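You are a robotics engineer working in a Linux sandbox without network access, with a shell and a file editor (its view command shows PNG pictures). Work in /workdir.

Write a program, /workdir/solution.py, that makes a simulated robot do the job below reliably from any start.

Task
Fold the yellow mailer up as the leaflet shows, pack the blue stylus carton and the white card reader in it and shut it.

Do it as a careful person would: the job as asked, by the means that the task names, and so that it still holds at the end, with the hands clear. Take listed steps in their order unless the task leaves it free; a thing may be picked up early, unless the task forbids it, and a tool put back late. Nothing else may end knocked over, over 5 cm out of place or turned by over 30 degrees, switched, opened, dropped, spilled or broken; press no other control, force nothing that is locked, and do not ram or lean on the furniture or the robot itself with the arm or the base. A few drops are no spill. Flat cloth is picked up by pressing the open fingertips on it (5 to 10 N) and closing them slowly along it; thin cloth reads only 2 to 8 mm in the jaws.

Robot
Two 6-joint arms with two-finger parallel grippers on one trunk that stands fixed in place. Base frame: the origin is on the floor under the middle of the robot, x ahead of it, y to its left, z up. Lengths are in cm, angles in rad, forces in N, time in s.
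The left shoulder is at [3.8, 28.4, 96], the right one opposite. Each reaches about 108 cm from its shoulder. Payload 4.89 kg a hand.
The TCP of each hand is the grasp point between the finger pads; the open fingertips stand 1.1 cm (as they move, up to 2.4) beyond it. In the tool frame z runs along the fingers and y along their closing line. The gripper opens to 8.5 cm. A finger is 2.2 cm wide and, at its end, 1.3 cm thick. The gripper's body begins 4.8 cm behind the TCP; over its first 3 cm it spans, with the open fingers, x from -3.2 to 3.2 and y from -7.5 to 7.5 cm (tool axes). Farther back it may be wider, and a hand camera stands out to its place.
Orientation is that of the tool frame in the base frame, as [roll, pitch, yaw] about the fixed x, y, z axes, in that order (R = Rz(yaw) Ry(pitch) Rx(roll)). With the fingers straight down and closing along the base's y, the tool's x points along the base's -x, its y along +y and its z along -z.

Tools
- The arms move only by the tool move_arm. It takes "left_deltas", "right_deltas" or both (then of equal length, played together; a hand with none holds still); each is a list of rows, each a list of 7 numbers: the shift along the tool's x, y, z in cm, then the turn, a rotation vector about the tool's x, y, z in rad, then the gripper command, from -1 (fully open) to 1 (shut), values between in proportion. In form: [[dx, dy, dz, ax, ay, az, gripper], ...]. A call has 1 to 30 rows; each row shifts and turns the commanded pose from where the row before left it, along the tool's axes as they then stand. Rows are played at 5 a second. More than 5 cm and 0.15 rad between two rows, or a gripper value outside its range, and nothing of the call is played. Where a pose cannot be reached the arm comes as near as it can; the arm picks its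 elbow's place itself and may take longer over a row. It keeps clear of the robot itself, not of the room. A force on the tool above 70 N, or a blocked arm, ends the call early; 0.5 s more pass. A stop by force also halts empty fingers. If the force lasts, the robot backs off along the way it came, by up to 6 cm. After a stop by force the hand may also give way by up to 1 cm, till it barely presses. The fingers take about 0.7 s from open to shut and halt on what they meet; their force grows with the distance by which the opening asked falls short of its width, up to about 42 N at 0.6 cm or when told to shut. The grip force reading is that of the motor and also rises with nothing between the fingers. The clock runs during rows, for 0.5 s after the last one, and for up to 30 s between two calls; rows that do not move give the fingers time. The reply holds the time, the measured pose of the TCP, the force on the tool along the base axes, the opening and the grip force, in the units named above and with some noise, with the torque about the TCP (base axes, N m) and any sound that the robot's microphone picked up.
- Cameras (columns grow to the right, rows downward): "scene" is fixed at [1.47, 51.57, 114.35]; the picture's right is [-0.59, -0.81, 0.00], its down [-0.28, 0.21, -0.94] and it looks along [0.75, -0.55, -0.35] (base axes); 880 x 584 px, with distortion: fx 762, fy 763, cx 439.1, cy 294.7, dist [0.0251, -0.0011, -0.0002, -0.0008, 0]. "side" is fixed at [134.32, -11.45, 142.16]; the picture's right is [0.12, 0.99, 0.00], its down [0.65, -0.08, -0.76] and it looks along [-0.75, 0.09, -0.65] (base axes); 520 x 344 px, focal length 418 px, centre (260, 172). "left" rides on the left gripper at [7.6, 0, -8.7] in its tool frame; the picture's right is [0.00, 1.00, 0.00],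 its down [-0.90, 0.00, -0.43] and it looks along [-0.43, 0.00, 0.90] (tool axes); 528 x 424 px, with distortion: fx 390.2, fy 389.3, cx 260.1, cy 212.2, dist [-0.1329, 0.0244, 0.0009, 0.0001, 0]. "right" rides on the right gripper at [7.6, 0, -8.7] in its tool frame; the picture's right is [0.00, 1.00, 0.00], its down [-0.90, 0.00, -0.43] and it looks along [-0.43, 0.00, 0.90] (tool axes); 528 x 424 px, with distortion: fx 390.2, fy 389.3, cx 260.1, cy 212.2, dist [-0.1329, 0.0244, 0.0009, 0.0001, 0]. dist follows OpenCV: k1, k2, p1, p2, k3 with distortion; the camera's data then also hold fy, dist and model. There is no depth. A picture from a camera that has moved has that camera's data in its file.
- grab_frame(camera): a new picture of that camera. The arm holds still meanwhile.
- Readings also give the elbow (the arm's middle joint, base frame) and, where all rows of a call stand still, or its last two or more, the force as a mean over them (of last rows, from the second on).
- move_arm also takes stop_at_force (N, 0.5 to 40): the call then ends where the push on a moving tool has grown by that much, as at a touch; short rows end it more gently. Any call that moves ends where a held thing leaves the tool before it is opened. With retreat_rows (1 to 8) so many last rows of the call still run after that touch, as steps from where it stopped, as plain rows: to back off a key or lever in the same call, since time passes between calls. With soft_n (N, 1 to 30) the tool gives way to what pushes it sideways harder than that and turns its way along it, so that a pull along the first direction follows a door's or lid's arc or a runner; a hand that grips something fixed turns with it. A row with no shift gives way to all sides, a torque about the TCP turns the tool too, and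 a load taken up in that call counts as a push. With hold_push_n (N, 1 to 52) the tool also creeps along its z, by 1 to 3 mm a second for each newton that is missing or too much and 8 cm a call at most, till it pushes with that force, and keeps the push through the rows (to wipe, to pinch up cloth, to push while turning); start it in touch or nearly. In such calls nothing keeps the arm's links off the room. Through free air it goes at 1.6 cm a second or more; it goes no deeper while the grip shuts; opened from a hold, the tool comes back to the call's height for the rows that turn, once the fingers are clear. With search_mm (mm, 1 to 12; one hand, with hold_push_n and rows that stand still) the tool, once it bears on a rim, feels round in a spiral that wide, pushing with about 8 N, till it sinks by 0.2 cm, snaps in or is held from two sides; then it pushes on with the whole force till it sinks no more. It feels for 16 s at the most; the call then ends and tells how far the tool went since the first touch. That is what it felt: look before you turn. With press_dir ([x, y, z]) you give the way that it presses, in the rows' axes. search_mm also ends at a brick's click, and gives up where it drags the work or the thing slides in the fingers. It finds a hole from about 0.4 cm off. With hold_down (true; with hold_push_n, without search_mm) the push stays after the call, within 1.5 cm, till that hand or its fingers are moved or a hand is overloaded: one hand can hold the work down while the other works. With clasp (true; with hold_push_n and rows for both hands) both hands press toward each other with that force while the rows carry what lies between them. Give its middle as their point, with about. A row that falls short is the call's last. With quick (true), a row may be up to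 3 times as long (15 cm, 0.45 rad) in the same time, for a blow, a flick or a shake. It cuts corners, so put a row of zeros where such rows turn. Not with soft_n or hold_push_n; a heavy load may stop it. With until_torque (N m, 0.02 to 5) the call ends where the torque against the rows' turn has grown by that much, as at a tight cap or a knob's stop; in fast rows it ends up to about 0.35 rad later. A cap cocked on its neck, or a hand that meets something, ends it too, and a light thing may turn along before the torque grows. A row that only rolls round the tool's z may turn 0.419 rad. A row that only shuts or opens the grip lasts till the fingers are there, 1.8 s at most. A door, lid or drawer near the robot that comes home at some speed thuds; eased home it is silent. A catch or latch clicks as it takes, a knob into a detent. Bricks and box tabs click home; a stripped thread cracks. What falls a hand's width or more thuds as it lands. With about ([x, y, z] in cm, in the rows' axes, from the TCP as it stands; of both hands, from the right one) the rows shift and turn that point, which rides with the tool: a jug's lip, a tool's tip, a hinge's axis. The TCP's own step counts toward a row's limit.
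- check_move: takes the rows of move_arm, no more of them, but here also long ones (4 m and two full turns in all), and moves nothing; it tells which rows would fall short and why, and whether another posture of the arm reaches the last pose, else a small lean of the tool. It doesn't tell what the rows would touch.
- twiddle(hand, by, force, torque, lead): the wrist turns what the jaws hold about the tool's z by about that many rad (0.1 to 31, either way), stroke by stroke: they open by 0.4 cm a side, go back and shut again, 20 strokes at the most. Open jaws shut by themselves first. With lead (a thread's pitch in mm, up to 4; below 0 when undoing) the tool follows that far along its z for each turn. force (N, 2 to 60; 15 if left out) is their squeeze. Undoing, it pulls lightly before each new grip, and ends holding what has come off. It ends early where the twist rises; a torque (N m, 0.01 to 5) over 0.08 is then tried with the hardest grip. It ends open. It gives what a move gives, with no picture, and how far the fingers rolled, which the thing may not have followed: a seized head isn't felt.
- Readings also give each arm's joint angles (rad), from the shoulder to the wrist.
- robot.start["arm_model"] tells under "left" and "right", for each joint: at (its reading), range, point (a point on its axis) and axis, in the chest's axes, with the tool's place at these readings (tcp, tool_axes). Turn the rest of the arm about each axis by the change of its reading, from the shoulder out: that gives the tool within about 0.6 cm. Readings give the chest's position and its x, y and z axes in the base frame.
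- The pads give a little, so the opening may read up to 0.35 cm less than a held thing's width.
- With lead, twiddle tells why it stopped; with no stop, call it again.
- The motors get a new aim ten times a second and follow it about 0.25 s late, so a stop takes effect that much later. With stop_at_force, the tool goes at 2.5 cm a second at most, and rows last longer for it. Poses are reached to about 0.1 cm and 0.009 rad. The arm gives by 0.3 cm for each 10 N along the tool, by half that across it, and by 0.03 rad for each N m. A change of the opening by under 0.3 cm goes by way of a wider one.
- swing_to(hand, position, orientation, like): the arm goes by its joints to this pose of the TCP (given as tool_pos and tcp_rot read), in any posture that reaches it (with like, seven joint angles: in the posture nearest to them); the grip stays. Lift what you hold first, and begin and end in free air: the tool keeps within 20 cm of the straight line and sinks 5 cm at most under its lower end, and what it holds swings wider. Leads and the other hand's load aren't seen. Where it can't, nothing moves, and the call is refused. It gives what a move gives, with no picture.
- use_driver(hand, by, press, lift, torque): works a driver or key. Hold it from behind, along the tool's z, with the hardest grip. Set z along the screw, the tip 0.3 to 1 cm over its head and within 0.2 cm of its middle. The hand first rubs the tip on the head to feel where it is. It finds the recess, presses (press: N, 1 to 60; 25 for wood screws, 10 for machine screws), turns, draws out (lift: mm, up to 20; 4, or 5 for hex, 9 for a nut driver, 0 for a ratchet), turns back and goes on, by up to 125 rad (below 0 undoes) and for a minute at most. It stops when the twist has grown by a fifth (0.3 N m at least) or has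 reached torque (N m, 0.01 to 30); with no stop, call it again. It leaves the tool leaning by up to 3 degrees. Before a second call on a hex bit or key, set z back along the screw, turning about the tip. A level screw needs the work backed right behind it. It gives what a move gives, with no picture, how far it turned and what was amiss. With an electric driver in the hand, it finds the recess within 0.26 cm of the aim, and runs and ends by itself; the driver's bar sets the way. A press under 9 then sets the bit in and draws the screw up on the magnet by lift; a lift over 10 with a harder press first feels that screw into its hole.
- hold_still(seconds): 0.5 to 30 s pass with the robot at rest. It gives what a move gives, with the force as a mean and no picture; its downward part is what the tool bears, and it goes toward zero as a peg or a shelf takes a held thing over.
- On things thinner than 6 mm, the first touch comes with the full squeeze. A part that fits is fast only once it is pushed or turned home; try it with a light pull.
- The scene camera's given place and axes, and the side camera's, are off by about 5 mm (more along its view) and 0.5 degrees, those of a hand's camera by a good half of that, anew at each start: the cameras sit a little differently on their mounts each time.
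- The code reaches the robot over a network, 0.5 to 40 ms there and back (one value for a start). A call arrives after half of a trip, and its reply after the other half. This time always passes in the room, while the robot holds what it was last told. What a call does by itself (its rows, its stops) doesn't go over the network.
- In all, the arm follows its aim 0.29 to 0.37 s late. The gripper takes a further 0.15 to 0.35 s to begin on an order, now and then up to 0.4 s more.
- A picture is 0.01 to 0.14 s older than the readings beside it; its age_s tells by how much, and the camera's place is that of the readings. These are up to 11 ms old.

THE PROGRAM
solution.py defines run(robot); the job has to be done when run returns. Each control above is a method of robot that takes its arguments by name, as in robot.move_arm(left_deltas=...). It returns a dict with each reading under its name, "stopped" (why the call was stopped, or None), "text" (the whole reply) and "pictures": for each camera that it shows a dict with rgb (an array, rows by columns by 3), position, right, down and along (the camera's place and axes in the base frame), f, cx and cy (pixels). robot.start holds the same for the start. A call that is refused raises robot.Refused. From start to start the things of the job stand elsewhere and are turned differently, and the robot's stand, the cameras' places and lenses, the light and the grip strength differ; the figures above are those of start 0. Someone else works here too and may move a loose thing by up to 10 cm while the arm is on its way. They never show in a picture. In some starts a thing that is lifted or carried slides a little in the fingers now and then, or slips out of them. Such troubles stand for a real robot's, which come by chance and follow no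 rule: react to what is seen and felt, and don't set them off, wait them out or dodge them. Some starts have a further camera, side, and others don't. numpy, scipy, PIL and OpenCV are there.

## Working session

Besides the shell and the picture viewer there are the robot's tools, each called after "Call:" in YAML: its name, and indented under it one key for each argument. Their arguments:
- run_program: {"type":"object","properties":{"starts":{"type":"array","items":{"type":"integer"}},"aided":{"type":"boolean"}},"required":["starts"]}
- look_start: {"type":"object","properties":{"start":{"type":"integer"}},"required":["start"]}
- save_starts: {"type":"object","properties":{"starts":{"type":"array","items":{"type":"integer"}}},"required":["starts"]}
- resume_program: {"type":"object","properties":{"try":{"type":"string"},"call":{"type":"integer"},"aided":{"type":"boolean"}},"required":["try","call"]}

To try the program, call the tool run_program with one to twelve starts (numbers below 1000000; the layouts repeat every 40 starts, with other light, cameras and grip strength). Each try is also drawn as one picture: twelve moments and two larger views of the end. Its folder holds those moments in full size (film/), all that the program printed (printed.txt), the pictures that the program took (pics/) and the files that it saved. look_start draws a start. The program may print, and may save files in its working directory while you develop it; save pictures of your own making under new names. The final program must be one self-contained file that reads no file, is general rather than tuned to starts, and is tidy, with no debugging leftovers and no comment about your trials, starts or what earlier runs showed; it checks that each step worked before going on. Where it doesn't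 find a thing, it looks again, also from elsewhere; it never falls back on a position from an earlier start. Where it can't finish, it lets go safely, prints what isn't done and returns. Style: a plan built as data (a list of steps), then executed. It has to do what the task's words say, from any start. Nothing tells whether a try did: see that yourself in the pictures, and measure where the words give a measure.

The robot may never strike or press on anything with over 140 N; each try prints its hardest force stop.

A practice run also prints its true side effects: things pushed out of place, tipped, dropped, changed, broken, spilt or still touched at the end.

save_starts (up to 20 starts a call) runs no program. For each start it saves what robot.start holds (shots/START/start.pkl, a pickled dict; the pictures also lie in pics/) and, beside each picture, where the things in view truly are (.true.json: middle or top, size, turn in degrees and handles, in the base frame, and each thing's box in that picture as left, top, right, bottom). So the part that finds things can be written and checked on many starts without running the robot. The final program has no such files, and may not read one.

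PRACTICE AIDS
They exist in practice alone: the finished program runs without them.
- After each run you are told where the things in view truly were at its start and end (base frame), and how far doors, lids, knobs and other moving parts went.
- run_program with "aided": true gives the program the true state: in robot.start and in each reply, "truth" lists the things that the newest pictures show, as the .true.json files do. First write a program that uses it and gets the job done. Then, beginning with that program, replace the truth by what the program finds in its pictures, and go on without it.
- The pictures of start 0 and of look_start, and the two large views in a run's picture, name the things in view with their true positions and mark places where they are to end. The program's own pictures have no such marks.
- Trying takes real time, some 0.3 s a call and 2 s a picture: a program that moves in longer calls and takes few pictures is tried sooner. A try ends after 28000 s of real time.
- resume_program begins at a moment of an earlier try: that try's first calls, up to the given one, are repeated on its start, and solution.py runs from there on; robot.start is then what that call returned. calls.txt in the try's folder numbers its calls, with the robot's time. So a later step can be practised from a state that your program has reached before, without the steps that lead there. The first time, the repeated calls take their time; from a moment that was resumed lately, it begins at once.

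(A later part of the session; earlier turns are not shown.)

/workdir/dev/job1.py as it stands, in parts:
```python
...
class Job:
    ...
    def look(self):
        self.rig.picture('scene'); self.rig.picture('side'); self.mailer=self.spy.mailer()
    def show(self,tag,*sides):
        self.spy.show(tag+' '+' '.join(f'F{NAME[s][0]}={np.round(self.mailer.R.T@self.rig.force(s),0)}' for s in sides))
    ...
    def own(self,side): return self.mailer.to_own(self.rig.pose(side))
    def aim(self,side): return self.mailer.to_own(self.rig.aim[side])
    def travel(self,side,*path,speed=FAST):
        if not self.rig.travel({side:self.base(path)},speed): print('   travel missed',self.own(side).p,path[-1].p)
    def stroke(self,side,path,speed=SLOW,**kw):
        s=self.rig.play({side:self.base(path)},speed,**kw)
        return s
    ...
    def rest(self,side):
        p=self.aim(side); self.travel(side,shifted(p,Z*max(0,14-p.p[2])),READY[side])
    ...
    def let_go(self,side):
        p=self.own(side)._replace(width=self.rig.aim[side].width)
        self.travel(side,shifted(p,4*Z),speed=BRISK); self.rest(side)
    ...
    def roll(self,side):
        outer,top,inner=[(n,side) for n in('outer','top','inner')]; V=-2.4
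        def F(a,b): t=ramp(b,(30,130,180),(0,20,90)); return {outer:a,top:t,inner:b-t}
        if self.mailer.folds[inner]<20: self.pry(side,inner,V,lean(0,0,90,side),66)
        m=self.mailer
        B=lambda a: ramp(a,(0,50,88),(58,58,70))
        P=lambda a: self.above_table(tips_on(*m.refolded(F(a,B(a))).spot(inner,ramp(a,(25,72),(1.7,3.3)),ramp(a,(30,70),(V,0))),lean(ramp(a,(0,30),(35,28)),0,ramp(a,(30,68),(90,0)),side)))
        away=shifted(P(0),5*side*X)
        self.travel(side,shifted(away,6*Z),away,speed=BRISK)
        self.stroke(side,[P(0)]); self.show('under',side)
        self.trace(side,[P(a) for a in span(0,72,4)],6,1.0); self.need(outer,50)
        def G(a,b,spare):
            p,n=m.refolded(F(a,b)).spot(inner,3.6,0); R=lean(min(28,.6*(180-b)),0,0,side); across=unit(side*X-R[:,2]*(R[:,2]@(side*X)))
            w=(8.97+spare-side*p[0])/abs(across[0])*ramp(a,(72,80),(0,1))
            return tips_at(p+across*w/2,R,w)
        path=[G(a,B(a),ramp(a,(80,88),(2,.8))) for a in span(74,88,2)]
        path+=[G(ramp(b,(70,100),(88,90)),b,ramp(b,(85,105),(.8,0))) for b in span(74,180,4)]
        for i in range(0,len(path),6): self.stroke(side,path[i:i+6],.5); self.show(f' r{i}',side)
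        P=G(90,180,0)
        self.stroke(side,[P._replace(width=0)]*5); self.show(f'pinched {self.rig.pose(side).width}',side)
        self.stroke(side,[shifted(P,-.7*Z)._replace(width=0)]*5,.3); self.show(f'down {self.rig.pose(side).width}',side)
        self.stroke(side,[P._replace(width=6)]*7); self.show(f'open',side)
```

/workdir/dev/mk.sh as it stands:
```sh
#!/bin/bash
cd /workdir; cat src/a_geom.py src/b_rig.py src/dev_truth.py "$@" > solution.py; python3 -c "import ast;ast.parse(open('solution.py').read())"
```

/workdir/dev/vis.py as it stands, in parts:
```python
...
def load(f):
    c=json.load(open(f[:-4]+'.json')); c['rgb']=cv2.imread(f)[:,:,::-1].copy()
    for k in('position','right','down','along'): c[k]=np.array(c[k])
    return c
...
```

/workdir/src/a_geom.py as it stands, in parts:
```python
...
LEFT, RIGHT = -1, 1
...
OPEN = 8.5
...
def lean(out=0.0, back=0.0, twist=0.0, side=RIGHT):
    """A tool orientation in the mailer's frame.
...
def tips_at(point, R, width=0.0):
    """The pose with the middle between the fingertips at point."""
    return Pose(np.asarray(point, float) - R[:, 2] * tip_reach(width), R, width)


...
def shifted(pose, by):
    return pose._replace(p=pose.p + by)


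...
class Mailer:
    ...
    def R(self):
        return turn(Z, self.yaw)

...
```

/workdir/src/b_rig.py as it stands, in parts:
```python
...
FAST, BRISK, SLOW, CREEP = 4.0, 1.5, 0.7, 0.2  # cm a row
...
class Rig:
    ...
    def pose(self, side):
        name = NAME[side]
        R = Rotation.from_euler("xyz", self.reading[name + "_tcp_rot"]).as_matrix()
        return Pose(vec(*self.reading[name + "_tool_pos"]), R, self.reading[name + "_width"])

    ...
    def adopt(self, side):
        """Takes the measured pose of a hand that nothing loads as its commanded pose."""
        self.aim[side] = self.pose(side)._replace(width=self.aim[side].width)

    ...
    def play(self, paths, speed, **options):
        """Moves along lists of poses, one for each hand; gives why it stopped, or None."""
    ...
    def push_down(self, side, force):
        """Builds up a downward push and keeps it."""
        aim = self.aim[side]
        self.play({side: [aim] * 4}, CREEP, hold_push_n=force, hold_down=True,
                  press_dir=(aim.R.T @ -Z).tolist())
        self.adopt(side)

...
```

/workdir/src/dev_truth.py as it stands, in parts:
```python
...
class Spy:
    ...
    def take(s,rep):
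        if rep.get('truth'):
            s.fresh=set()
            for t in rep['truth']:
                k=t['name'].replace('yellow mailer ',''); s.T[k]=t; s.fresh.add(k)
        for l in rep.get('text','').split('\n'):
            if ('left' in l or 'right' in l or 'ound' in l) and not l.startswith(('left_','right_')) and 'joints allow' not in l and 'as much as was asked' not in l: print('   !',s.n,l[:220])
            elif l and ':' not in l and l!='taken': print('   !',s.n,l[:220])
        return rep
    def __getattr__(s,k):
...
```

Call:
resume_program:
  try: "runs/023_start5"
  call: 149
  aided: true

```text
start 5: the program ran to its end; ended at 370 s after 11 calls; force stops 0; side effects: mailer is still touched; mailer right roll is still touched; mailer right inner is still touched; mailer left inner is still touched; picture: runs/025_start5/film.png
truly, at the start (base frame, cm): yellow mailer middle [63.9, 6.0, 74.1], turned -26.0 degrees; blue stylus carton middle [102.6, -7.3, 74.8], turned -114.0 degrees; yellow mailer inside top [64.1, 6.3, 74.3], turned -26.0 degrees; white card reader middle [87.1, 9.8, 74.8], turned -92.0 degrees; yellow mailer right front ear middle [70.0, -5.9, 74.1], turned to -0.0 degrees (shut 90.0, open 0.0); yellow mailer front wall middle [60.4, -1.2, 74.1], turned to 0.0 degrees (shut 90.0, open 0.0); yellow mailer right outer wall middle [74.4, 0.8, 74.1], turned to -0.0 degrees (shut 90.0, open 0.0); yellow mailer right wall top middle [77.3, -0.7, 74.1], turned to -0.0 degrees (shut 90.0, open 0.0); yellow mailer right inner wall middle [80.2, -2.0, 74.1], turned to -0.0 degrees (shut 90.0, open 0.0); yellow mailer left lid wing middle [62.1, 24.6, 74.1], turned to 0.0 degrees (shut 90.0, open 0.0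); yellow mailer tuck flap middle [74.2, 27.0, 74.1], turned to -0.0 degrees (shut 90.0, open 0.0); yellow mailer left front ear middle [50.8, 3.6, 74.1], turned to -0.0 degrees (shut 90.0, open 0.0); yellow mailer lid middle [70.9, 20.3, 74.1], turned to -0.0 degrees (shut 90.0, open 0.0); magnifying glass middle [66.5, -56.6, 82.9], turned -131.0 degrees; yellow mailer left back ear middle [57.7, 17.8, 74.1], turned to 0.0 degrees (shut 90.0, open 0.0); yellow mailer right back ear middle [77.0, 8.3, 74.1], turned to 0.0 degrees (shut 90.0, open 0.0)
truly, at the end (base frame, cm): yellow mailer middle [60.6, 12.1, 74.1], turned -87.0 degrees; blue stylus carton middle [102.6, -7.3, 74.8], turned -114.0 degrees; yellow mailer inside top [61.0, 12.1, 74.3], turned -87.0 degrees; white card reader middle [89.1, 4.3, 74.8], turned -56.0 degrees; yellow mailer left wall top middle [60.1, 21.0, 80.2], turned to 47.9 degrees (shut 90.0, open 0.0); yellow mailer left inner wall middle [60.2, 19.0, 78.2], turned to 96.5 degrees (shut 90.0, open 0.0); yellow mailer left outer wall middle [60.1, 21.1, 77.1], turned to 87.0 degrees (shut 90.0, open 0.0); yellow mailer right outer wall middle [61.2, 0.4, 74.1], turned to -0.0 degrees (shut 90.0, open 0.0); yellow mailer left back ear middle [63.4, 20.8, 77.2], turned to 88.8 degrees (shut 90.0, open 0.0); yellow mailer right front ear middle [57.9, 3.2, 77.1], turned to 82.9 degrees (shut 90.0, open 0.0); yellow mailer left front ear middle [57.0, 20.5, 77.1], turned to 89.0 degrees (shut 90.0, open 0.0); yellow mailer right wall top middle [61.4, -2.8, 74.1], turned to -0.0 degrees (shut 90.0, open 0.0); yellow mailer right back ear middle [64.4, 3.3, 77.2], turned to 77.3 degrees (shut 90.0, open 0.0); yellow mailer right inner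 wall middle [61.5, -6.0, 74.2], turned to 0.3 degrees (shut 90.0, open 0.0); yellow mailer left lid wing middle [66.6, 22.3, 84.9], turned to 0.2 degrees (shut 90.0, open 0.0); yellow mailer back wall middle [66.1, 12.4, 77.0], turned to 82.0 degrees (shut 90.0, open 0.0)
truly, parts that move: yellow mailer right front ear turns from 90 (shut) to 0 (open) degrees: -0 at the start, -0 to 83 on the way, 82.9 at the end; yellow mailer front wall turns from 90 (shut) to 0 (open) degrees: 0 at the start, 0 to 86 on the way, 86 at the end; yellow mailer right outer wall turns from 90 (shut) to 0 (open) degrees: -0 at the start, -0.1 to -0 on the way, -0 at the end; yellow mailer right wall top turns from 90 (shut) to 0 (open) degrees: -0 at the start, -0 to -0 on the way, -0 at the end; yellow mailer right inner wall turns from 90 (shut) to 0 (open) degrees: -0 at the start, -0 to 0.3 on the way, 0.3 at the end; yellow mailer left lid wing turns from 90 (shut) to 0 (open) degrees: 0 at the start, 0 to 0.2 on the way, 0.2 at the end; yellow mailer tuck flap turns from 90 (shut) to 0 (open) degrees: -0 at the start, -0 to -0 on the way, -0 at the end; yellow mailer left front ear turns from 90 (shut) to 0 (open) degrees: -0 at the start, -0 to 90 on the way, 89 at the end
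#2   front=86 feL=90 beL=90 outerL=90 topL=58 innerL=121 feR=83 beR=77 @ 60.6 12.1 74.1 -87.0 0
#3 w 1.25 1.21 Fl=[ 2.  2. -0.] topL=56
#4 leaned Fl=[ 3. -2. -1.] back=82 topL=54
#5   z 2.6 1.25 dz -0.05 Fl=[3. 1. 1.] topL=56
#6   z 2.1 1.25 dz -0.05 Fl=[ 2. -1.  1.] 
#7   z 1.6 1.22 dz 0.00 Fl=[ 1. -1.  4.] topL=57
#8   z 1.2 1.22 dz 0.24 Fl=[ 2.  0. 11.] topL=67 innerL=112
#9   z 0.8 1.22 dz 0.58 Fl=[ 3. -1. 20.] topL=70 innerL=109
#10   z 0.4 1.22 dz 0.93 Fl=[-0. -1. 28.] 
#11 open Fl=[-0.  0.  1.] outerL=87 topL=48 innerL=96
```

```bash
cd /workdir; python3 - <<'E'
s=open('src/dev_truth.py').read()
a=s.index("        for l in rep.get('text'"); b=s.index("        return rep")
s=s[:a]+"""        for l in rep.get('text','').split('\\n'):
            if l and not l.startswith(('left_','right_','t:','chest','truth','taken')) and 'joints allow' not in l and 'as much as was asked' not in l: print('   !',s.n,l[:200])
"""+s[b:]
open('src/dev_truth.py','w').write(s)
E
cat > dev/r.py <<'E'
def run(robot):
  try:
    j=Job(robot); j.rig.aim[LEFT]=j.rig.aim[LEFT]._replace(width=0); j.rig.aim[RIGHT]=j.rig.aim[RIGHT]._replace(width=OPEN); j.show('')
    P=j.aim(LEFT); w=1.25
    j.stroke(LEFT,[P._replace(width=w)]*4); j.show(f'w {w} {j.rig.pose(LEFT).width}',LEFT); print(list(j.rig.reading))
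    Q=lambda z,w=w,u=8.5: tips_at((-u,2.8,z),lean(0,-40,0,LEFT),w)
    j.stroke(LEFT,[Q(3.2)]*2,.5); j.show('leaned',LEFT)
    j.stroke(LEFT,[Q(.6)]*3,.3); j.show(f'  {j.rig.pose(LEFT).width} z {j.own(LEFT).p[2]-Q(0).p[2]:.2f}',LEFT); print(j.rig.reading['left_torque'])
    for k in('left wall top','left inner wall','left outer wall'): print(k,j.spy.T[k]['pivot'],j.spy.T[k]['centre'])
    for ww in(0,2,3.5):
        j.stroke(LEFT,[Q(.6,ww)._replace(p=Q(.6).p)]*5,.3); j.show(f' w {j.rig.pose(LEFT).width} z {j.own(LEFT).p[2]-Q(0).p[2]:.2f}',LEFT)
    j.stroke(LEFT,[Q(0,3.5)._replace(p=Q(0).p)]*5,.3); j.show(f' w {j.rig.pose(LEFT).width} z {j.own(LEFT).p[2]-Q(0).p[2]:.2f}',LEFT)
    j.stroke(LEFT,[Q(0,1.1)._replace(p=Q(0).p)]*5,.3); j.show(f' w {j.rig.pose(LEFT).width} z {j.own(LEFT).p[2]-Q(0).p[2]:.2f}',LEFT)
    j.stroke(LEFT,[Q(3)]*2+[Q(3)._replace(width=6)]*5); j.show('open',LEFT)
  except Failed as e: print('FAILED',e)
E
dev/mk.sh dev/job1.py dev/r.py
```

```text
(no output)
```

Call:
resume_program:
  try: "runs/023_start5"
  call: 149
  aided: true

```text
start 5: the program ran to its end; ended at 375 s after 11 calls; force stops 0; side effects: mailer is still touched; mailer right roll is still touched; mailer right inner is still touched; picture: runs/026_start5/film.png
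truly, at the start (base frame, cm): yellow mailer middle [63.9, 6.0, 74.1], turned -26.0 degrees; blue stylus carton middle [102.6, -7.3, 74.8], turned -114.0 degrees; yellow mailer inside top [64.1, 6.3, 74.3], turned -26.0 degrees; white card reader middle [87.1, 9.8, 74.8], turned -92.0 degrees; yellow mailer right front ear middle [70.0, -5.9, 74.1], turned to -0.0 degrees (shut 90.0, open 0.0); yellow mailer front wall middle [60.4, -1.2, 74.1], turned to 0.0 degrees (shut 90.0, open 0.0); yellow mailer right outer wall middle [74.4, 0.8, 74.1], turned to -0.0 degrees (shut 90.0, open 0.0); yellow mailer right wall top middle [77.3, -0.7, 74.1], turned to -0.0 degrees (shut 90.0, open 0.0); yellow mailer right inner wall middle [80.2, -2.0, 74.1], turned to -0.0 degrees (shut 90.0, open 0.0); yellow mailer left lid wing middle [62.1, 24.6, 74.1], turned to 0.0 degrees (shut 90.0, open 0.0); yellow mailer tuck flap middle [74.2, 27.0, 74.1], turned to -0.0 degrees (shut 90.0, open 0.0); yellow mailer left front ear middle [50.8, 3.6, 74.1], turned to -0.0 degrees (shut 90.0, open 0.0); yellow mailer lid middle [70.9, 20.3, 74.1], turned to -0.0 degrees (shut 90.0, open 0.0); magnifying glass middle [66.5, -56.6, 82.9], turned -131.0 degrees; yellow mailer left back ear middle [57.7, 17.8, 74.1], turned to 0.0 degrees (shut 90.0, open 0.0); yellow mailer right back ear middle [77.0, 8.3, 74.1], turned to 0.0 degrees (shut 90.0, open 0.0)
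truly, at the end (base frame, cm): yellow mailer middle [60.6, 12.1, 74.1], turned -87.0 degrees; blue stylus carton middle [102.6, -7.3, 74.8], turned -114.0 degrees; yellow mailer inside top [61.0, 12.2, 74.3], turned -87.0 degrees; white card reader middle [89.1, 4.3, 74.8], turned -56.0 degrees; yellow mailer left wall top middle [60.1, 20.7, 80.0], turned to 84.6 degrees (shut 90.0, open 0.0); yellow mailer right outer wall middle [61.2, 0.4, 74.1], turned to -0.0 degrees (shut 90.0, open 0.0); yellow mailer left inner wall middle [60.1, 20.3, 77.2], turned to 94.7 degrees (shut 90.0, open 0.0); yellow mailer left outer wall middle [60.1, 21.0, 77.1], turned to 89.5 degrees (shut 90.0, open 0.0); yellow mailer left back ear middle [63.3, 20.8, 77.2], turned to 89.4 degrees (shut 90.0, open 0.0); yellow mailer right front ear middle [57.9, 3.2, 77.1], turned to 82.9 degrees (shut 90.0, open 0.0); yellow mailer right wall top middle [61.4, -2.8, 74.1], turned to -0.1 degrees (shut 90.0, open 0.0); yellow mailer left front ear middle [57.0, 20.5, 77.1], turned to 89.4 degrees (shut 90.0, open 0.0); yellow mailer right back ear middle [64.3, 3.3, 77.1], turned to 77.3 degrees (shut 90.0, open 0.0); yellow mailer right inner wall middle [61.5, -6.0, 74.2], turned to 0.3 degrees (shut 90.0, open 0.0); yellow mailer left lid wing middle [66.3, 22.3, 84.9], turned to 0.2 degrees (shut 90.0, open 0.0); yellow mailer back wall middle [66.0, 12.4, 77.0], turned to 83.4 degrees (shut 90.0, open 0.0)
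truly, parts that move: yellow mailer right front ear turns from 90 (shut) to 0 (open) degrees: -0 at the start, -0 to 83 on the way, 82.9 at the end; yellow mailer front wall turns from 90 (shut) to 0 (open) degrees: 0 at the start, 0 to 86 on the way, 86 at the end; yellow mailer right outer wall turns from 90 (shut) to 0 (open) degrees: -0 at the start, -0.1 to -0 on the way, -0 at the end; yellow mailer right wall top turns from 90 (shut) to 0 (open) degrees: -0 at the start, -0.1 to -0 on the way, -0.1 at the end; yellow mailer right inner wall turns from 90 (shut) to 0 (open) degrees: -0 at the start, -0 to 0.3 on the way, 0.3 at the end; yellow mailer left lid wing turns from 90 (shut) to 0 (open) degrees: 0 at the start, 0 to 0.2 on the way, 0.2 at the end; yellow mailer tuck flap turns from 90 (shut) to 0 (open) degrees: -0 at the start, -0 to -0 on the way, -0 at the end; yellow mailer left front ear turns from 90 (shut) to 0 (open) degrees: -0 at the start, -0 to 90 on the way, 89.4 at the end
#2   front=86 feL=90 beL=90 outerL=90 topL=58 innerL=121 feR=83 beR=77 @ 60.6 12.1 74.1 -87.0 0
#3 w 1.25 1.21 Fl=[ 2.  2. -0.] topL=56
['stopped', 'text', 't', 'left_tool_pos', 'left_tcp_rot', 'left_ft_force', 'left_mean force', 'left_torque', 'left_width', 'left_gripper_force', 'left_joint angles', 'left_elbow', 'right_tool_pos', 'right_tcp_rot', 'right_ft_force', 'right_mean force', 'right_still pressing with', 'right_torque', 'right_width', 'right_gripper_force', 'right_joint angles', 'right_elbow', "left joints allow a turn about the tool's z of", 'chest position', 'chest axes', 'truth', 'pictures']
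#4 leaned Fl=[ 3. -2.  0.] back=82 topL=54
#5   1.21 z 1.37 Fl=[ 3. -1. 23.] topL=70 innerL=108
[-0.11, 0.85, 0.0]
left wall top [60.1, 21.0, 79.9] [60.1, 20.6, 80.1]
left inner wall [60.2, 20.3, 80.2] [60.2, 20.2, 77.4]
left outer wall [60.1, 20.9, 74.1] [60.1, 21.0, 77.1]
#6  w 0.92 z 1.35 Fl=[ 3.  5. 12.] 
#7  w 2.02 z 1.39 Fl=[-0. -2.  3.] 
#8  w 3.5 z 1.38 Fl=[-1.  3.  2.] 
   ! 9 heard: click
#9  w 3.5 z 1.13 Fl=[ 3.  2. 33.] topL=87 innerL=94
#10  w 1.15 z 1.11 Fl=[ 1.  1. 35.] topL=89 innerL=91
#11 open Fl=[ 1.  0. -0.] topL=85 innerL=95
```

```bash
cd /workdir
python3 - <<'E'
s=open('dev/job1.py').read()
a=s.index("        P=G(90,180,0)\n")
s=s[:a]+"""        self.stroke(side,[G(90,180,0)]*2); self.show(f'rolled {self.rig.pose(side).width}',side)
    def lock(self,side):
        Q=lambda z,w: tips_at((side*8.5,2.6,z),lean(0,-40,0,side),1.0)._replace(width=w)
        self.stroke(side,[self.aim(side)._replace(width=1.25)]*3+[Q(2.6,1.25)],1.0); self.show('leaned',side)
        for z in(.3,0,-.3):
            self.stroke(side,[Q(2.6,1.25),Q(1.1,1.25),*[Q(1.1,0)]*4,*[Q(1.1,1.4)]*3],.4); self.show('seated',side)
            self.stroke(side,[Q(z,1.4)]*3,.3); self.show(f'pressed {self.own(side).p[2]-Q(0,0).p[2]:.2f}',side)
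            if 'click' in self.rig.reading['text']: break
        self.stroke(side,[Q(3,1.4),Q(3,3)]); self.show('open',side)
    def pinch_wall(self,side,v):
        P=tips_at((side*8.5,v,3),lean(0,-10,0,side))
        self.travel(side,P._replace(width=3),speed=BRISK); self.stroke(side,[P]*5); self.rig.push_down(side,20); self.show(f'wall held {self.rig.pose(side).width}',side)
    def unpinch(self,side,w=3):
        P=self.own(side)._replace(width=w); self.stroke(side,[self.aim(side)._replace(width=w)]*4); self.travel(side,shifted(P,-7*P.R[:,2]),speed=BRISK); self.rest(side)
"""
s=s.replace("for i in range(0,len(path),6): self.stroke(side,path[i:i+6],.5); self.show(f' r{i}',side)","for i in range(0,len(path),12): self.stroke(side,path[i:i+12],.5); self.show(f' r{i}',side)")
open('dev/job1.py','w').write(s)
E
cat > dev/r.py <<'E'
def run(robot):
  try:
    j=Job(robot); j.rig.aim[LEFT]=j.rig.aim[LEFT]._replace(width=0); j.rig.aim[RIGHT]=j.rig.aim[RIGHT]._replace(width=OPEN); j.show('')
    j.lock(LEFT); j.let_go(RIGHT); j.pinch_wall(LEFT,-2); j.look(); j.show('')
    j.roll(RIGHT); j.lock(RIGHT); j.unpinch(RIGHT); j.unpinch(LEFT); j.look(); j.show('end')
  except Failed as e: print('FAILED',e)
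E
dev/mk.sh dev/job1.py dev/r.py
```

```text
(no output)
```

Call:
resume_program:
  try: "runs/023_start5"
  call: 149
  aided: true

```text
start 5: the program ran to its end; ended at 462 s after 46 calls; force stops 0; side effects: none; picture: runs/027_start5/film.png
truly, at the start (base frame, cm): yellow mailer middle [63.9, 6.0, 74.1], turned -26.0 degrees; blue stylus carton middle [102.6, -7.3, 74.8], turned -114.0 degrees; yellow mailer inside top [64.1, 6.3, 74.3], turned -26.0 degrees; white card reader middle [87.1, 9.8, 74.8], turned -92.0 degrees; yellow mailer right front ear middle [70.0, -5.9, 74.1], turned to -0.0 degrees (shut 90.0, open 0.0); yellow mailer front wall middle [60.4, -1.2, 74.1], turned to 0.0 degrees (shut 90.0, open 0.0); yellow mailer right outer wall middle [74.4, 0.8, 74.1], turned to -0.0 degrees (shut 90.0, open 0.0); yellow mailer right wall top middle [77.3, -0.7, 74.1], turned to -0.0 degrees (shut 90.0, open 0.0); yellow mailer right inner wall middle [80.2, -2.0, 74.1], turned to -0.0 degrees (shut 90.0, open 0.0); yellow mailer left lid wing middle [62.1, 24.6, 74.1], turned to 0.0 degrees (shut 90.0, open 0.0); yellow mailer tuck flap middle [74.2, 27.0, 74.1], turned to -0.0 degrees (shut 90.0, open 0.0); yellow mailer left front ear middle [50.8, 3.6, 74.1], turned to -0.0 degrees (shut 90.0, open 0.0); yellow mailer lid middle [70.9, 20.3, 74.1], turned to -0.0 degrees (shut 90.0, open 0.0); magnifying glass middle [66.5, -56.6, 82.9], turned -131.0 degrees; yellow mailer left back ear middle [57.7, 17.8, 74.1], turned to 0.0 degrees (shut 90.0, open 0.0); yellow mailer right back ear middle [77.0, 8.3, 74.1], turned to 0.0 degrees (shut 90.0, open 0.0)
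truly, at the end (base frame, cm): yellow mailer middle [60.6, 12.1, 74.1], turned -87.0 degrees; blue stylus carton middle [102.6, -7.3, 74.8], turned -114.0 degrees; yellow mailer inside top [61.0, 12.1, 74.3], turned -87.0 degrees; white card reader middle [89.1, 4.3, 74.8], turned -56.0 degrees; yellow mailer right wall top middle [61.3, -0.3, 79.0], turned to 39.6 degrees (shut 90.0, open 0.0); yellow mailer right lid wing middle [67.4, 2.6, 84.9], turned to 0.1 degrees (shut 90.0, open 0.0); yellow mailer right inner wall middle [61.1, 2.4, 80.2], turned to 72.1 degrees (shut 90.0, open 0.0); yellow mailer left lid wing middle [66.4, 22.2, 84.9], turned to 0.2 degrees (shut 90.0, open 0.0); yellow mailer left wall top middle [60.2, 20.6, 80.0], turned to 84.9 degrees (shut 90.0, open 0.0); yellow mailer right front ear middle [58.0, 3.2, 77.1], turned to 83.2 degrees (shut 90.0, open 0.0); yellow mailer left front ear middle [57.1, 20.4, 77.1], turned to 89.4 degrees (shut 90.0, open 0.0); yellow mailer right outer wall middle [61.2, 1.5, 76.4], turned to 51.5 degrees (shut 90.0, open 0.0); yellow mailer left outer wall middle [60.2, 20.9, 77.1], turned to 89.5 degrees (shut 90.0, open 0.0); yellow mailer left inner wall middle [60.2, 20.2, 77.2], turned to 94.4 degrees (shut 90.0, open 0.0); yellow mailer tuck flap middle [66.9, 12.4, 92.3], turned to 16.1 degrees (shut 90.0, open 0.0); yellow mailer right back ear middle [64.3, 3.4, 77.1], turned to 81.3 degrees (shut 90.0, open 0.0)
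truly, parts that move: yellow mailer right front ear turns from 90 (shut) to 0 (open) degrees: -0 at the start, -0 to 90.1 on the way, 83.2 at the end; yellow mailer front wall turns from 90 (shut) to 0 (open) degrees: 0 at the start, 0 to 86.1 on the way, 86.1 at the end; yellow mailer right outer wall turns from 90 (shut) to 0 (open) degrees: -0 at the start, -0.1 to 90.5 on the way, 51.5 at the end; yellow mailer right wall top turns from 90 (shut) to 0 (open) degrees: -0 at the start, -0.1 to 70.2 on the way, 39.6 at the end; yellow mailer right inner wall turns from 90 (shut) to 0 (open) degrees: -0 at the start, -0 to 124.9 on the way, 72.1 at the end; yellow mailer left lid wing turns from 90 (shut) to 0 (open) degrees: 0 at the start, 0 to 0.2 on the way, 0.2 at the end; yellow mailer tuck flap turns from 90 (shut) to 0 (open) degrees: -0 at the start, -0 to 16.1 on the way, 16.1 at the end; yellow mailer left front ear turns from 90 (shut) to 0 (open) degrees: -0 at the start, -0 to 90 on the way, 89.4 at the end
#2   front=86 feL=90 beL=90 outerL=90 topL=58 innerL=121 feR=83 beR=77 @ 60.6 12.1 74.1 -87.0 0
#3 leaned Fl=[ 3. -2.  1.] back=82 topL=54
#4 seated Fl=[ 2. -4. 12.] topL=70 innerL=108
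#5 pressed 1.31 Fl=[ 1. -2. 28.] 
#6 seated Fl=[ 1. -1. 11.] topL=78 innerL=101
   ! 7 heard: click
#7 pressed 1.15 Fl=[ 1. -1. 33.] topL=87 innerL=94
#8 open Fl=[-0. -1.  0.] 
#13 wall held 0.97 Fl=[-1. -3. 19.] tuck=16
#15   
#18 press Fr=[16. -1.  1.]  @ 60.6 12.4 74.1 -87.0 0
#19 top Fr=[ 6. -1. 10.] topR=4 innerR=62
#20 pried  topR=0 innerR=27
#22 under Fr=[ 2. -0.  1.] outerR=2 topR=6 innerR=45
#23   0 Fr=[1. 0. 0.] outerR=23 innerR=40
#24   6 Fr=[ 0. -1.  0.] beR=80 outerR=48 innerR=41
#25   12 Fr=[1. 0. 0.] feR=87 beR=86 outerR=72 topR=8 innerR=48
#26   18 Fr=[1. 0. 1.] outerR=76
#27  r0 Fr=[-0.  1.  2.] feR=90 beR=90 outerR=90 topR=12 innerR=67
#28  r12 Fr=[ 3. -0. -0.] outerR=88 topR=9 innerR=119 @ 60.7 12.1 74.1 -87.0 0
#29  r24 Fr=[-1.  1.  3.] outerR=90 topR=49 innerR=125
#30 rolled 1.07 Fr=[-2.  1.  1.] topR=54 innerR=122
#31 leaned Fr=[-3. -1.  0.] topR=50 innerR=124
#32 seated Fr=[-0. -1.  8.] topR=60 innerR=116
#33 pressed 1.37 Fr=[-0. -4. 19.] topR=70 innerR=106
#34 seated Fr=[ 0. -0.  4.] topR=67 innerR=109
#35 pressed 1.33 Fr=[ 3. -3. 27.] topR=70 innerR=106
#36 seated Fr=[0. 1. 6.] 
#37 pressed 1.29 Fr=[ 3. -3. 31.] 
#38 open Fr=[0. 0. 1.] outerR=89 topR=54
#46 end  topL=85 feR=83 beR=81 outerR=52 topR=40 innerR=72
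```

```bash
cd /workdir; python3 - <<'E'
s=open('dev/job1.py').read()
a=s.index("    def lock(self,side):"); b=s.index("    def pinch_wall")
s=s[:a]+"""    def lock(self,side):
        Q=lambda z,w: tips_at((side*8.5,2.6,z),lean(0,-40,0,side),1.0)._replace(width=w)
        self.stroke(side,[self.aim(side)._replace(width=1.25)]*2+[Q(2.6,1.25),Q(1.9,1.25)]+[Q(1.9,.85)]*4,1.0); self.show(f'leaned {self.rig.pose(side).width}',side)
        for w,f in((.85,20),(.85,30),(.85,42),(0,30),(1.4,40)):
            A=self.rig.aim[side]._replace(width=w)
            self.rig.play({side:[A]*8},CREEP,hold_push_n=f,press_dir=(A.R.T@-Z).tolist()); self.show(f'pressed {w} {f} {self.rig.pose(side).width} {self.own(side).p[2]-Q(0,0).p[2]:.2f}',side)
            if 'click' in self.rig.reading['text']: break
        self.rig.adopt(side); self.stroke(side,[shifted(self.aim(side),h*Z)._replace(width=w) for h,w in((.5,1.5),(1.5,1.5),(2,1.5),(2,3),(2,3))]); self.show('open',side)
"""+s[b:]
open('dev/job1.py','w').write(s)
E
cat > dev/r.py <<'E'
def run(robot):
  try:
    j=Job(robot); j.rig.aim[LEFT]=j.rig.aim[LEFT]._replace(width=0); j.show('')
    j.lock(RIGHT); j.unpinch(RIGHT); j.unpinch(LEFT); j.look(); j.show('end')
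  except Failed as e: print('FAILED',e)
E
dev/mk.sh dev/job1.py dev/r.py; python3 - <<'E'
import json,glob,numpy as np
for s in range(40):
    T={}
    for f in glob.glob(f'/workdir/shots/{s}/pics/*.true.json'):
        d=json.load(open(f))
        for t in (d if isinstance(d,list) else d['things']): T[t['name']]=t
    o=[]
    for n in('blue stylus carton','white card reader'):
        if n in T:
            c=T[n]['centre']; d=np.array(c[:2])-(6,-42); a=np.degrees(np.arctan2(d[1],d[0]))
            o.append(f"({c[0]:.0f},{c[1]:.0f}) y{T[n]['yaw']%180:.0f} r{np.hypot(*d):.0f} rel{(T[n]['yaw']-a+90)%180-90:.0f}")
        else: o.append('?')
    m=T['yellow mailer']
    print(s,f"M({m['centre'][0]:.0f},{m['centre'][1]:.0f}) {m['yaw']:.0f}",*o,sep=' | ')
E
```

```text
0 | M(60,6) -23 | (83,-9) y41 r83 rel18 | (80,-23) y159 r76 rel-35
1 | M(70,11) 59 | (99,-5) y6 r100 rel-15 | (80,-9) y65 r81 rel41
2 | M(67,3) -30 | (86,-23) y69 r82 rel55 | (95,-12) y172 r94 rel-27
3 | M(67,19) -148 | (94,2) y161 r99 rel-46 | (90,-6) y111 r91 rel88
4 | M(77,2) -63 | (102,-16) y5 r99 rel-10 | (92,-24) y4 r88 rel-8
5 | M(64,6) -26 | (103,-7) y66 r103 rel46 | (87,10) y88 r96 rel55
6 | M(69,7) -77 | (89,-19) y164 r86 rel-31 | (99,0) y5 r102 rel-19
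7 | M(64,-2) -51 | (101,-4) y132 r102 rel-70 | (89,-19) y102 r86 rel87
8 | M(69,5) -43 | (97,2) y151 r102 rel-55 | (90,-18) y17 r87 rel1
9 | M(69,2) -43 | (94,-2) y45 r97 rel21 | (97,-20) y0 r94 rel-13
10 | M(73,-0) -30 | (105,-9) y21 r105 rel3 | (91,-28) y138 r86 rel-51
11 | M(66,-2) -55 | (97,-14) y170 r95 rel-27 | (87,-22) y51 r83 rel37
12 | M(68,2) 170 | (88,-11) y49 r88 rel28 | (88,-28) y59 r83 rel50
13 | M(74,14) -110 | (100,-10) y132 r99 rel-67 | (96,-20) y92 r92 rel78
14 | M(72,-4) -47 | (103,-4) y155 r104 rel-47 | (95,-11) y53 r94 rel34
15 | M(70,10) -33 | (95,-6) y139 r96 rel-63 | (91,-14) y17 r90 rel-1
16 | M(67,17) 157 | (97,3) y164 r102 rel-42 | (91,-21) y54 r88 rel40
17 | M(69,7) -96 | (85,-17) y129 r83 rel-68 | (103,-6) y124 r103 rel-76
18 | M(68,16) -81 | (96,-0) y104 r100 rel79 | (85,-10) y13 r86 rel-9
19 | M(69,12) -23 | (100,-1) y143 r102 rel-61 | (100,-13) y151 r99 rel-46
20 | M(65,2) -21 | (97,-8) y108 r97 rel88 | (92,-21) y107 r89 rel-87
21 | M(63,-1) -50 | (99,-2) y133 r101 rel-70 | (94,-22) y167 r91 rel-26
22 | M(73,11) -153 | (99,2) y65 r103 rel40 | (94,-13) y89 r93 rel71
23 | M(64,2) -27 | (76,-20) y136 r74 rel-62 | (90,-17) y135 r88 rel-62
24 | M(69,-1) -36 | (93,-6) y140 r95 rel-63 | (76,-23) y29 r73 rel14
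25 | M(70,13) -63 | (102,-16) y4 r100 rel-11 | (88,-13) y142 r87 rel-58
26 | M(74,2) -35 | (102,-10) y35 r102 rel17 | (85,-19) y119 r82 rel-77
27 | M(71,2) -27 | (90,-22) y161 r86 rel-33 | (95,2) y0 r99 rel-26
28 | M(65,6) -79 | (93,-15) y106 r91 rel89 | (85,-28) y128 r80 rel-62
29 | M(75,10) 8 | (95,-6) y24 r96 rel2 | (79,-15) y58 r78 rel38
30 | M(72,6) -14 | (99,-4) y90 r100 rel68 | (86,-12) y94 r86 rel74
31 | M(66,12) -61 | (87,-0) y40 r91 rel13 | (94,-24) y16 r89 rel4
32 | M(71,2) -67 | (105,-6) y26 r106 rel6 | (92,-20) y72 r89 rel57
33 | M(69,6) -69 | (98,-8) y116 r98 rel-84 | (88,-21) y37 r85 rel23
34 | M(67,7) 90 | (94,-11) y10 r94 rel-9 | (83,-7) y28 r84 rel3
35 | M(64,11) -27 | (86,-16) y81 r85 rel63 | (96,-2) y129 r99 rel-75
36 | M(66,10) -49 | (94,-5) y50 r96 rel27 | (85,-19) y46 r82 rel29
37 | M(78,-3) -11 | (92,-18) y25 r89 rel10 | (103,-26) y41 r99 rel32
38 | M(68,4) -40 | (94,-10) y48 r94 rel28 | (92,6) y38 r99 rel9
39 | M(65,10) -110 | (92,-18) y103 r89 rel87 | (77,-19) y32 r75 rel14
```

Call:
resume_program:
  try: "runs/027_start5"
  call: 179
  aided: true

```text
start 5: the program ran to its end; ended at 447 s after 14 calls; force stops 0; side effects: none; picture: runs/028_start5/film.png
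truly, at the start (base frame, cm): yellow mailer middle [63.9, 6.0, 74.1], turned -26.0 degrees; blue stylus carton middle [102.6, -7.3, 74.8], turned -114.0 degrees; yellow mailer inside top [64.1, 6.3, 74.3], turned -26.0 degrees; white card reader middle [87.1, 9.8, 74.8], turned -92.0 degrees; yellow mailer right front ear middle [70.0, -5.9, 74.1], turned to -0.0 degrees (shut 90.0, open 0.0); yellow mailer front wall middle [60.4, -1.2, 74.1], turned to 0.0 degrees (shut 90.0, open 0.0); yellow mailer right outer wall middle [74.4, 0.8, 74.1], turned to -0.0 degrees (shut 90.0, open 0.0); yellow mailer right wall top middle [77.3, -0.7, 74.1], turned to -0.0 degrees (shut 90.0, open 0.0); yellow mailer right inner wall middle [80.2, -2.0, 74.1], turned to -0.0 degrees (shut 90.0, open 0.0); yellow mailer left lid wing middle [62.1, 24.6, 74.1], turned to 0.0 degrees (shut 90.0, open 0.0); yellow mailer tuck flap middle [74.2, 27.0, 74.1], turned to -0.0 degrees (shut 90.0, open 0.0); yellow mailer left front ear middle [50.8, 3.6, 74.1], turned to -0.0 degrees (shut 90.0, open 0.0); yellow mailer lid middle [70.9, 20.3, 74.1], turned to -0.0 degrees (shut 90.0, open 0.0); magnifying glass middle [66.5, -56.6, 82.9], turned -131.0 degrees; yellow mailer left back ear middle [57.7, 17.8, 74.1], turned to 0.0 degrees (shut 90.0, open 0.0); yellow mailer right back ear middle [77.0, 8.3, 74.1], turned to 0.0 degrees (shut 90.0, open 0.0)
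truly, at the end (base frame, cm): yellow mailer middle [60.7, 12.1, 74.1], turned -87.0 degrees; blue stylus carton middle [102.6, -7.3, 74.8], turned -114.0 degrees; yellow mailer inside top [61.1, 12.1, 74.3], turned -87.0 degrees; white card reader middle [89.1, 4.3, 74.8], turned -56.0 degrees; yellow mailer right lid wing middle [67.4, 2.7, 84.9], turned to 0.1 degrees (shut 90.0, open 0.0); yellow mailer left lid wing middle [66.3, 22.3, 84.9], turned to 0.2 degrees (shut 90.0, open 0.0); yellow mailer left wall top middle [60.2, 20.6, 80.0], turned to 84.6 degrees (shut 90.0, open 0.0); yellow mailer right wall top middle [61.1, 3.6, 80.0], turned to 89.9 degrees (shut 90.0, open 0.0); yellow mailer left front ear middle [57.1, 20.5, 77.1], turned to 89.4 degrees (shut 90.0, open 0.0); yellow mailer right front ear middle [58.0, 3.5, 77.1], turned to 89.4 degrees (shut 90.0, open 0.0); yellow mailer left outer wall middle [60.2, 21.0, 77.1], turned to 89.5 degrees (shut 90.0, open 0.0); yellow mailer right outer wall middle [61.1, 3.3, 77.1], turned to 89.5 degrees (shut 90.0, open 0.0); yellow mailer left inner wall middle [60.2, 20.3, 77.2], turned to 94.6 degrees (shut 90.0, open 0.0); yellow mailer right inner wall middle [61.1, 4.0, 77.1], turned to 89.4 degrees (shut 90.0, open 0.0); yellow mailer tuck flap middle [66.8, 12.5, 92.3], turned to 16.1 degrees (shut 90.0, open 0.0); yellow mailer left back ear middle [63.4, 20.8, 77.1], turned to 89.4 degrees (shut 90.0, open 0.0)
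truly, parts that move: yellow mailer right front ear turns from 90 (shut) to 0 (open) degrees: -0 at the start, -0 to 90 on the way, 89.4 at the end; yellow mailer front wall turns from 90 (shut) to 0 (open) degrees: 0 at the start, 0 to 86.1 on the way, 86.1 at the end; yellow mailer right outer wall turns from 90 (shut) to 0 (open) degrees: -0 at the start, -0.2 to 90.5 on the way, 89.5 at the end; yellow mailer right wall top turns from 90 (shut) to 0 (open) degrees: -0 at the start, -0.1 to 91 on the way, 89.9 at the end; yellow mailer right inner wall turns from 90 (shut) to 0 (open) degrees: -0 at the start, -0 to 124.5 on the way, 89.4 at the end; yellow mailer left lid wing turns from 90 (shut) to 0 (open) degrees: 0 at the start, 0 to 0.2 on the way, 0.2 at the end; yellow mailer tuck flap turns from 90 (shut) to 0 (open) degrees: -0 at the start, -0 to 16.1 on the way, 16.1 at the end; yellow mailer left front ear turns from 90 (shut) to 0 (open) degrees: -0 at the start, -0 to 90 on the way, 89.4 at the end
#2   front=86 feL=90 beL=90 outerL=90 topL=86 innerL=94 feR=90 beR=90 outerR=90 topR=53 innerR=123 @ 60.7 12.2 74.1 -87.0 0
#3 leaned 0.95 Fr=[ 0. -2.  1.] topR=58 innerR=121
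   ! 4 stopped in row 4 (right hand): the held thing left the tool; the commanded pose is now the measured one
#4 pressed 0.85 20 2.25 1.55 Fr=[ 1. -2.  2.] topR=61 innerR=111
   ! 5 heard: click
#5 pressed 0.85 30 0.93 1.17 Fr=[ 1. -4. 30.] topR=91 innerR=89
#6 open Fr=[ 0. -0.  1.] 
#14 end  back=84 tuck=16
```

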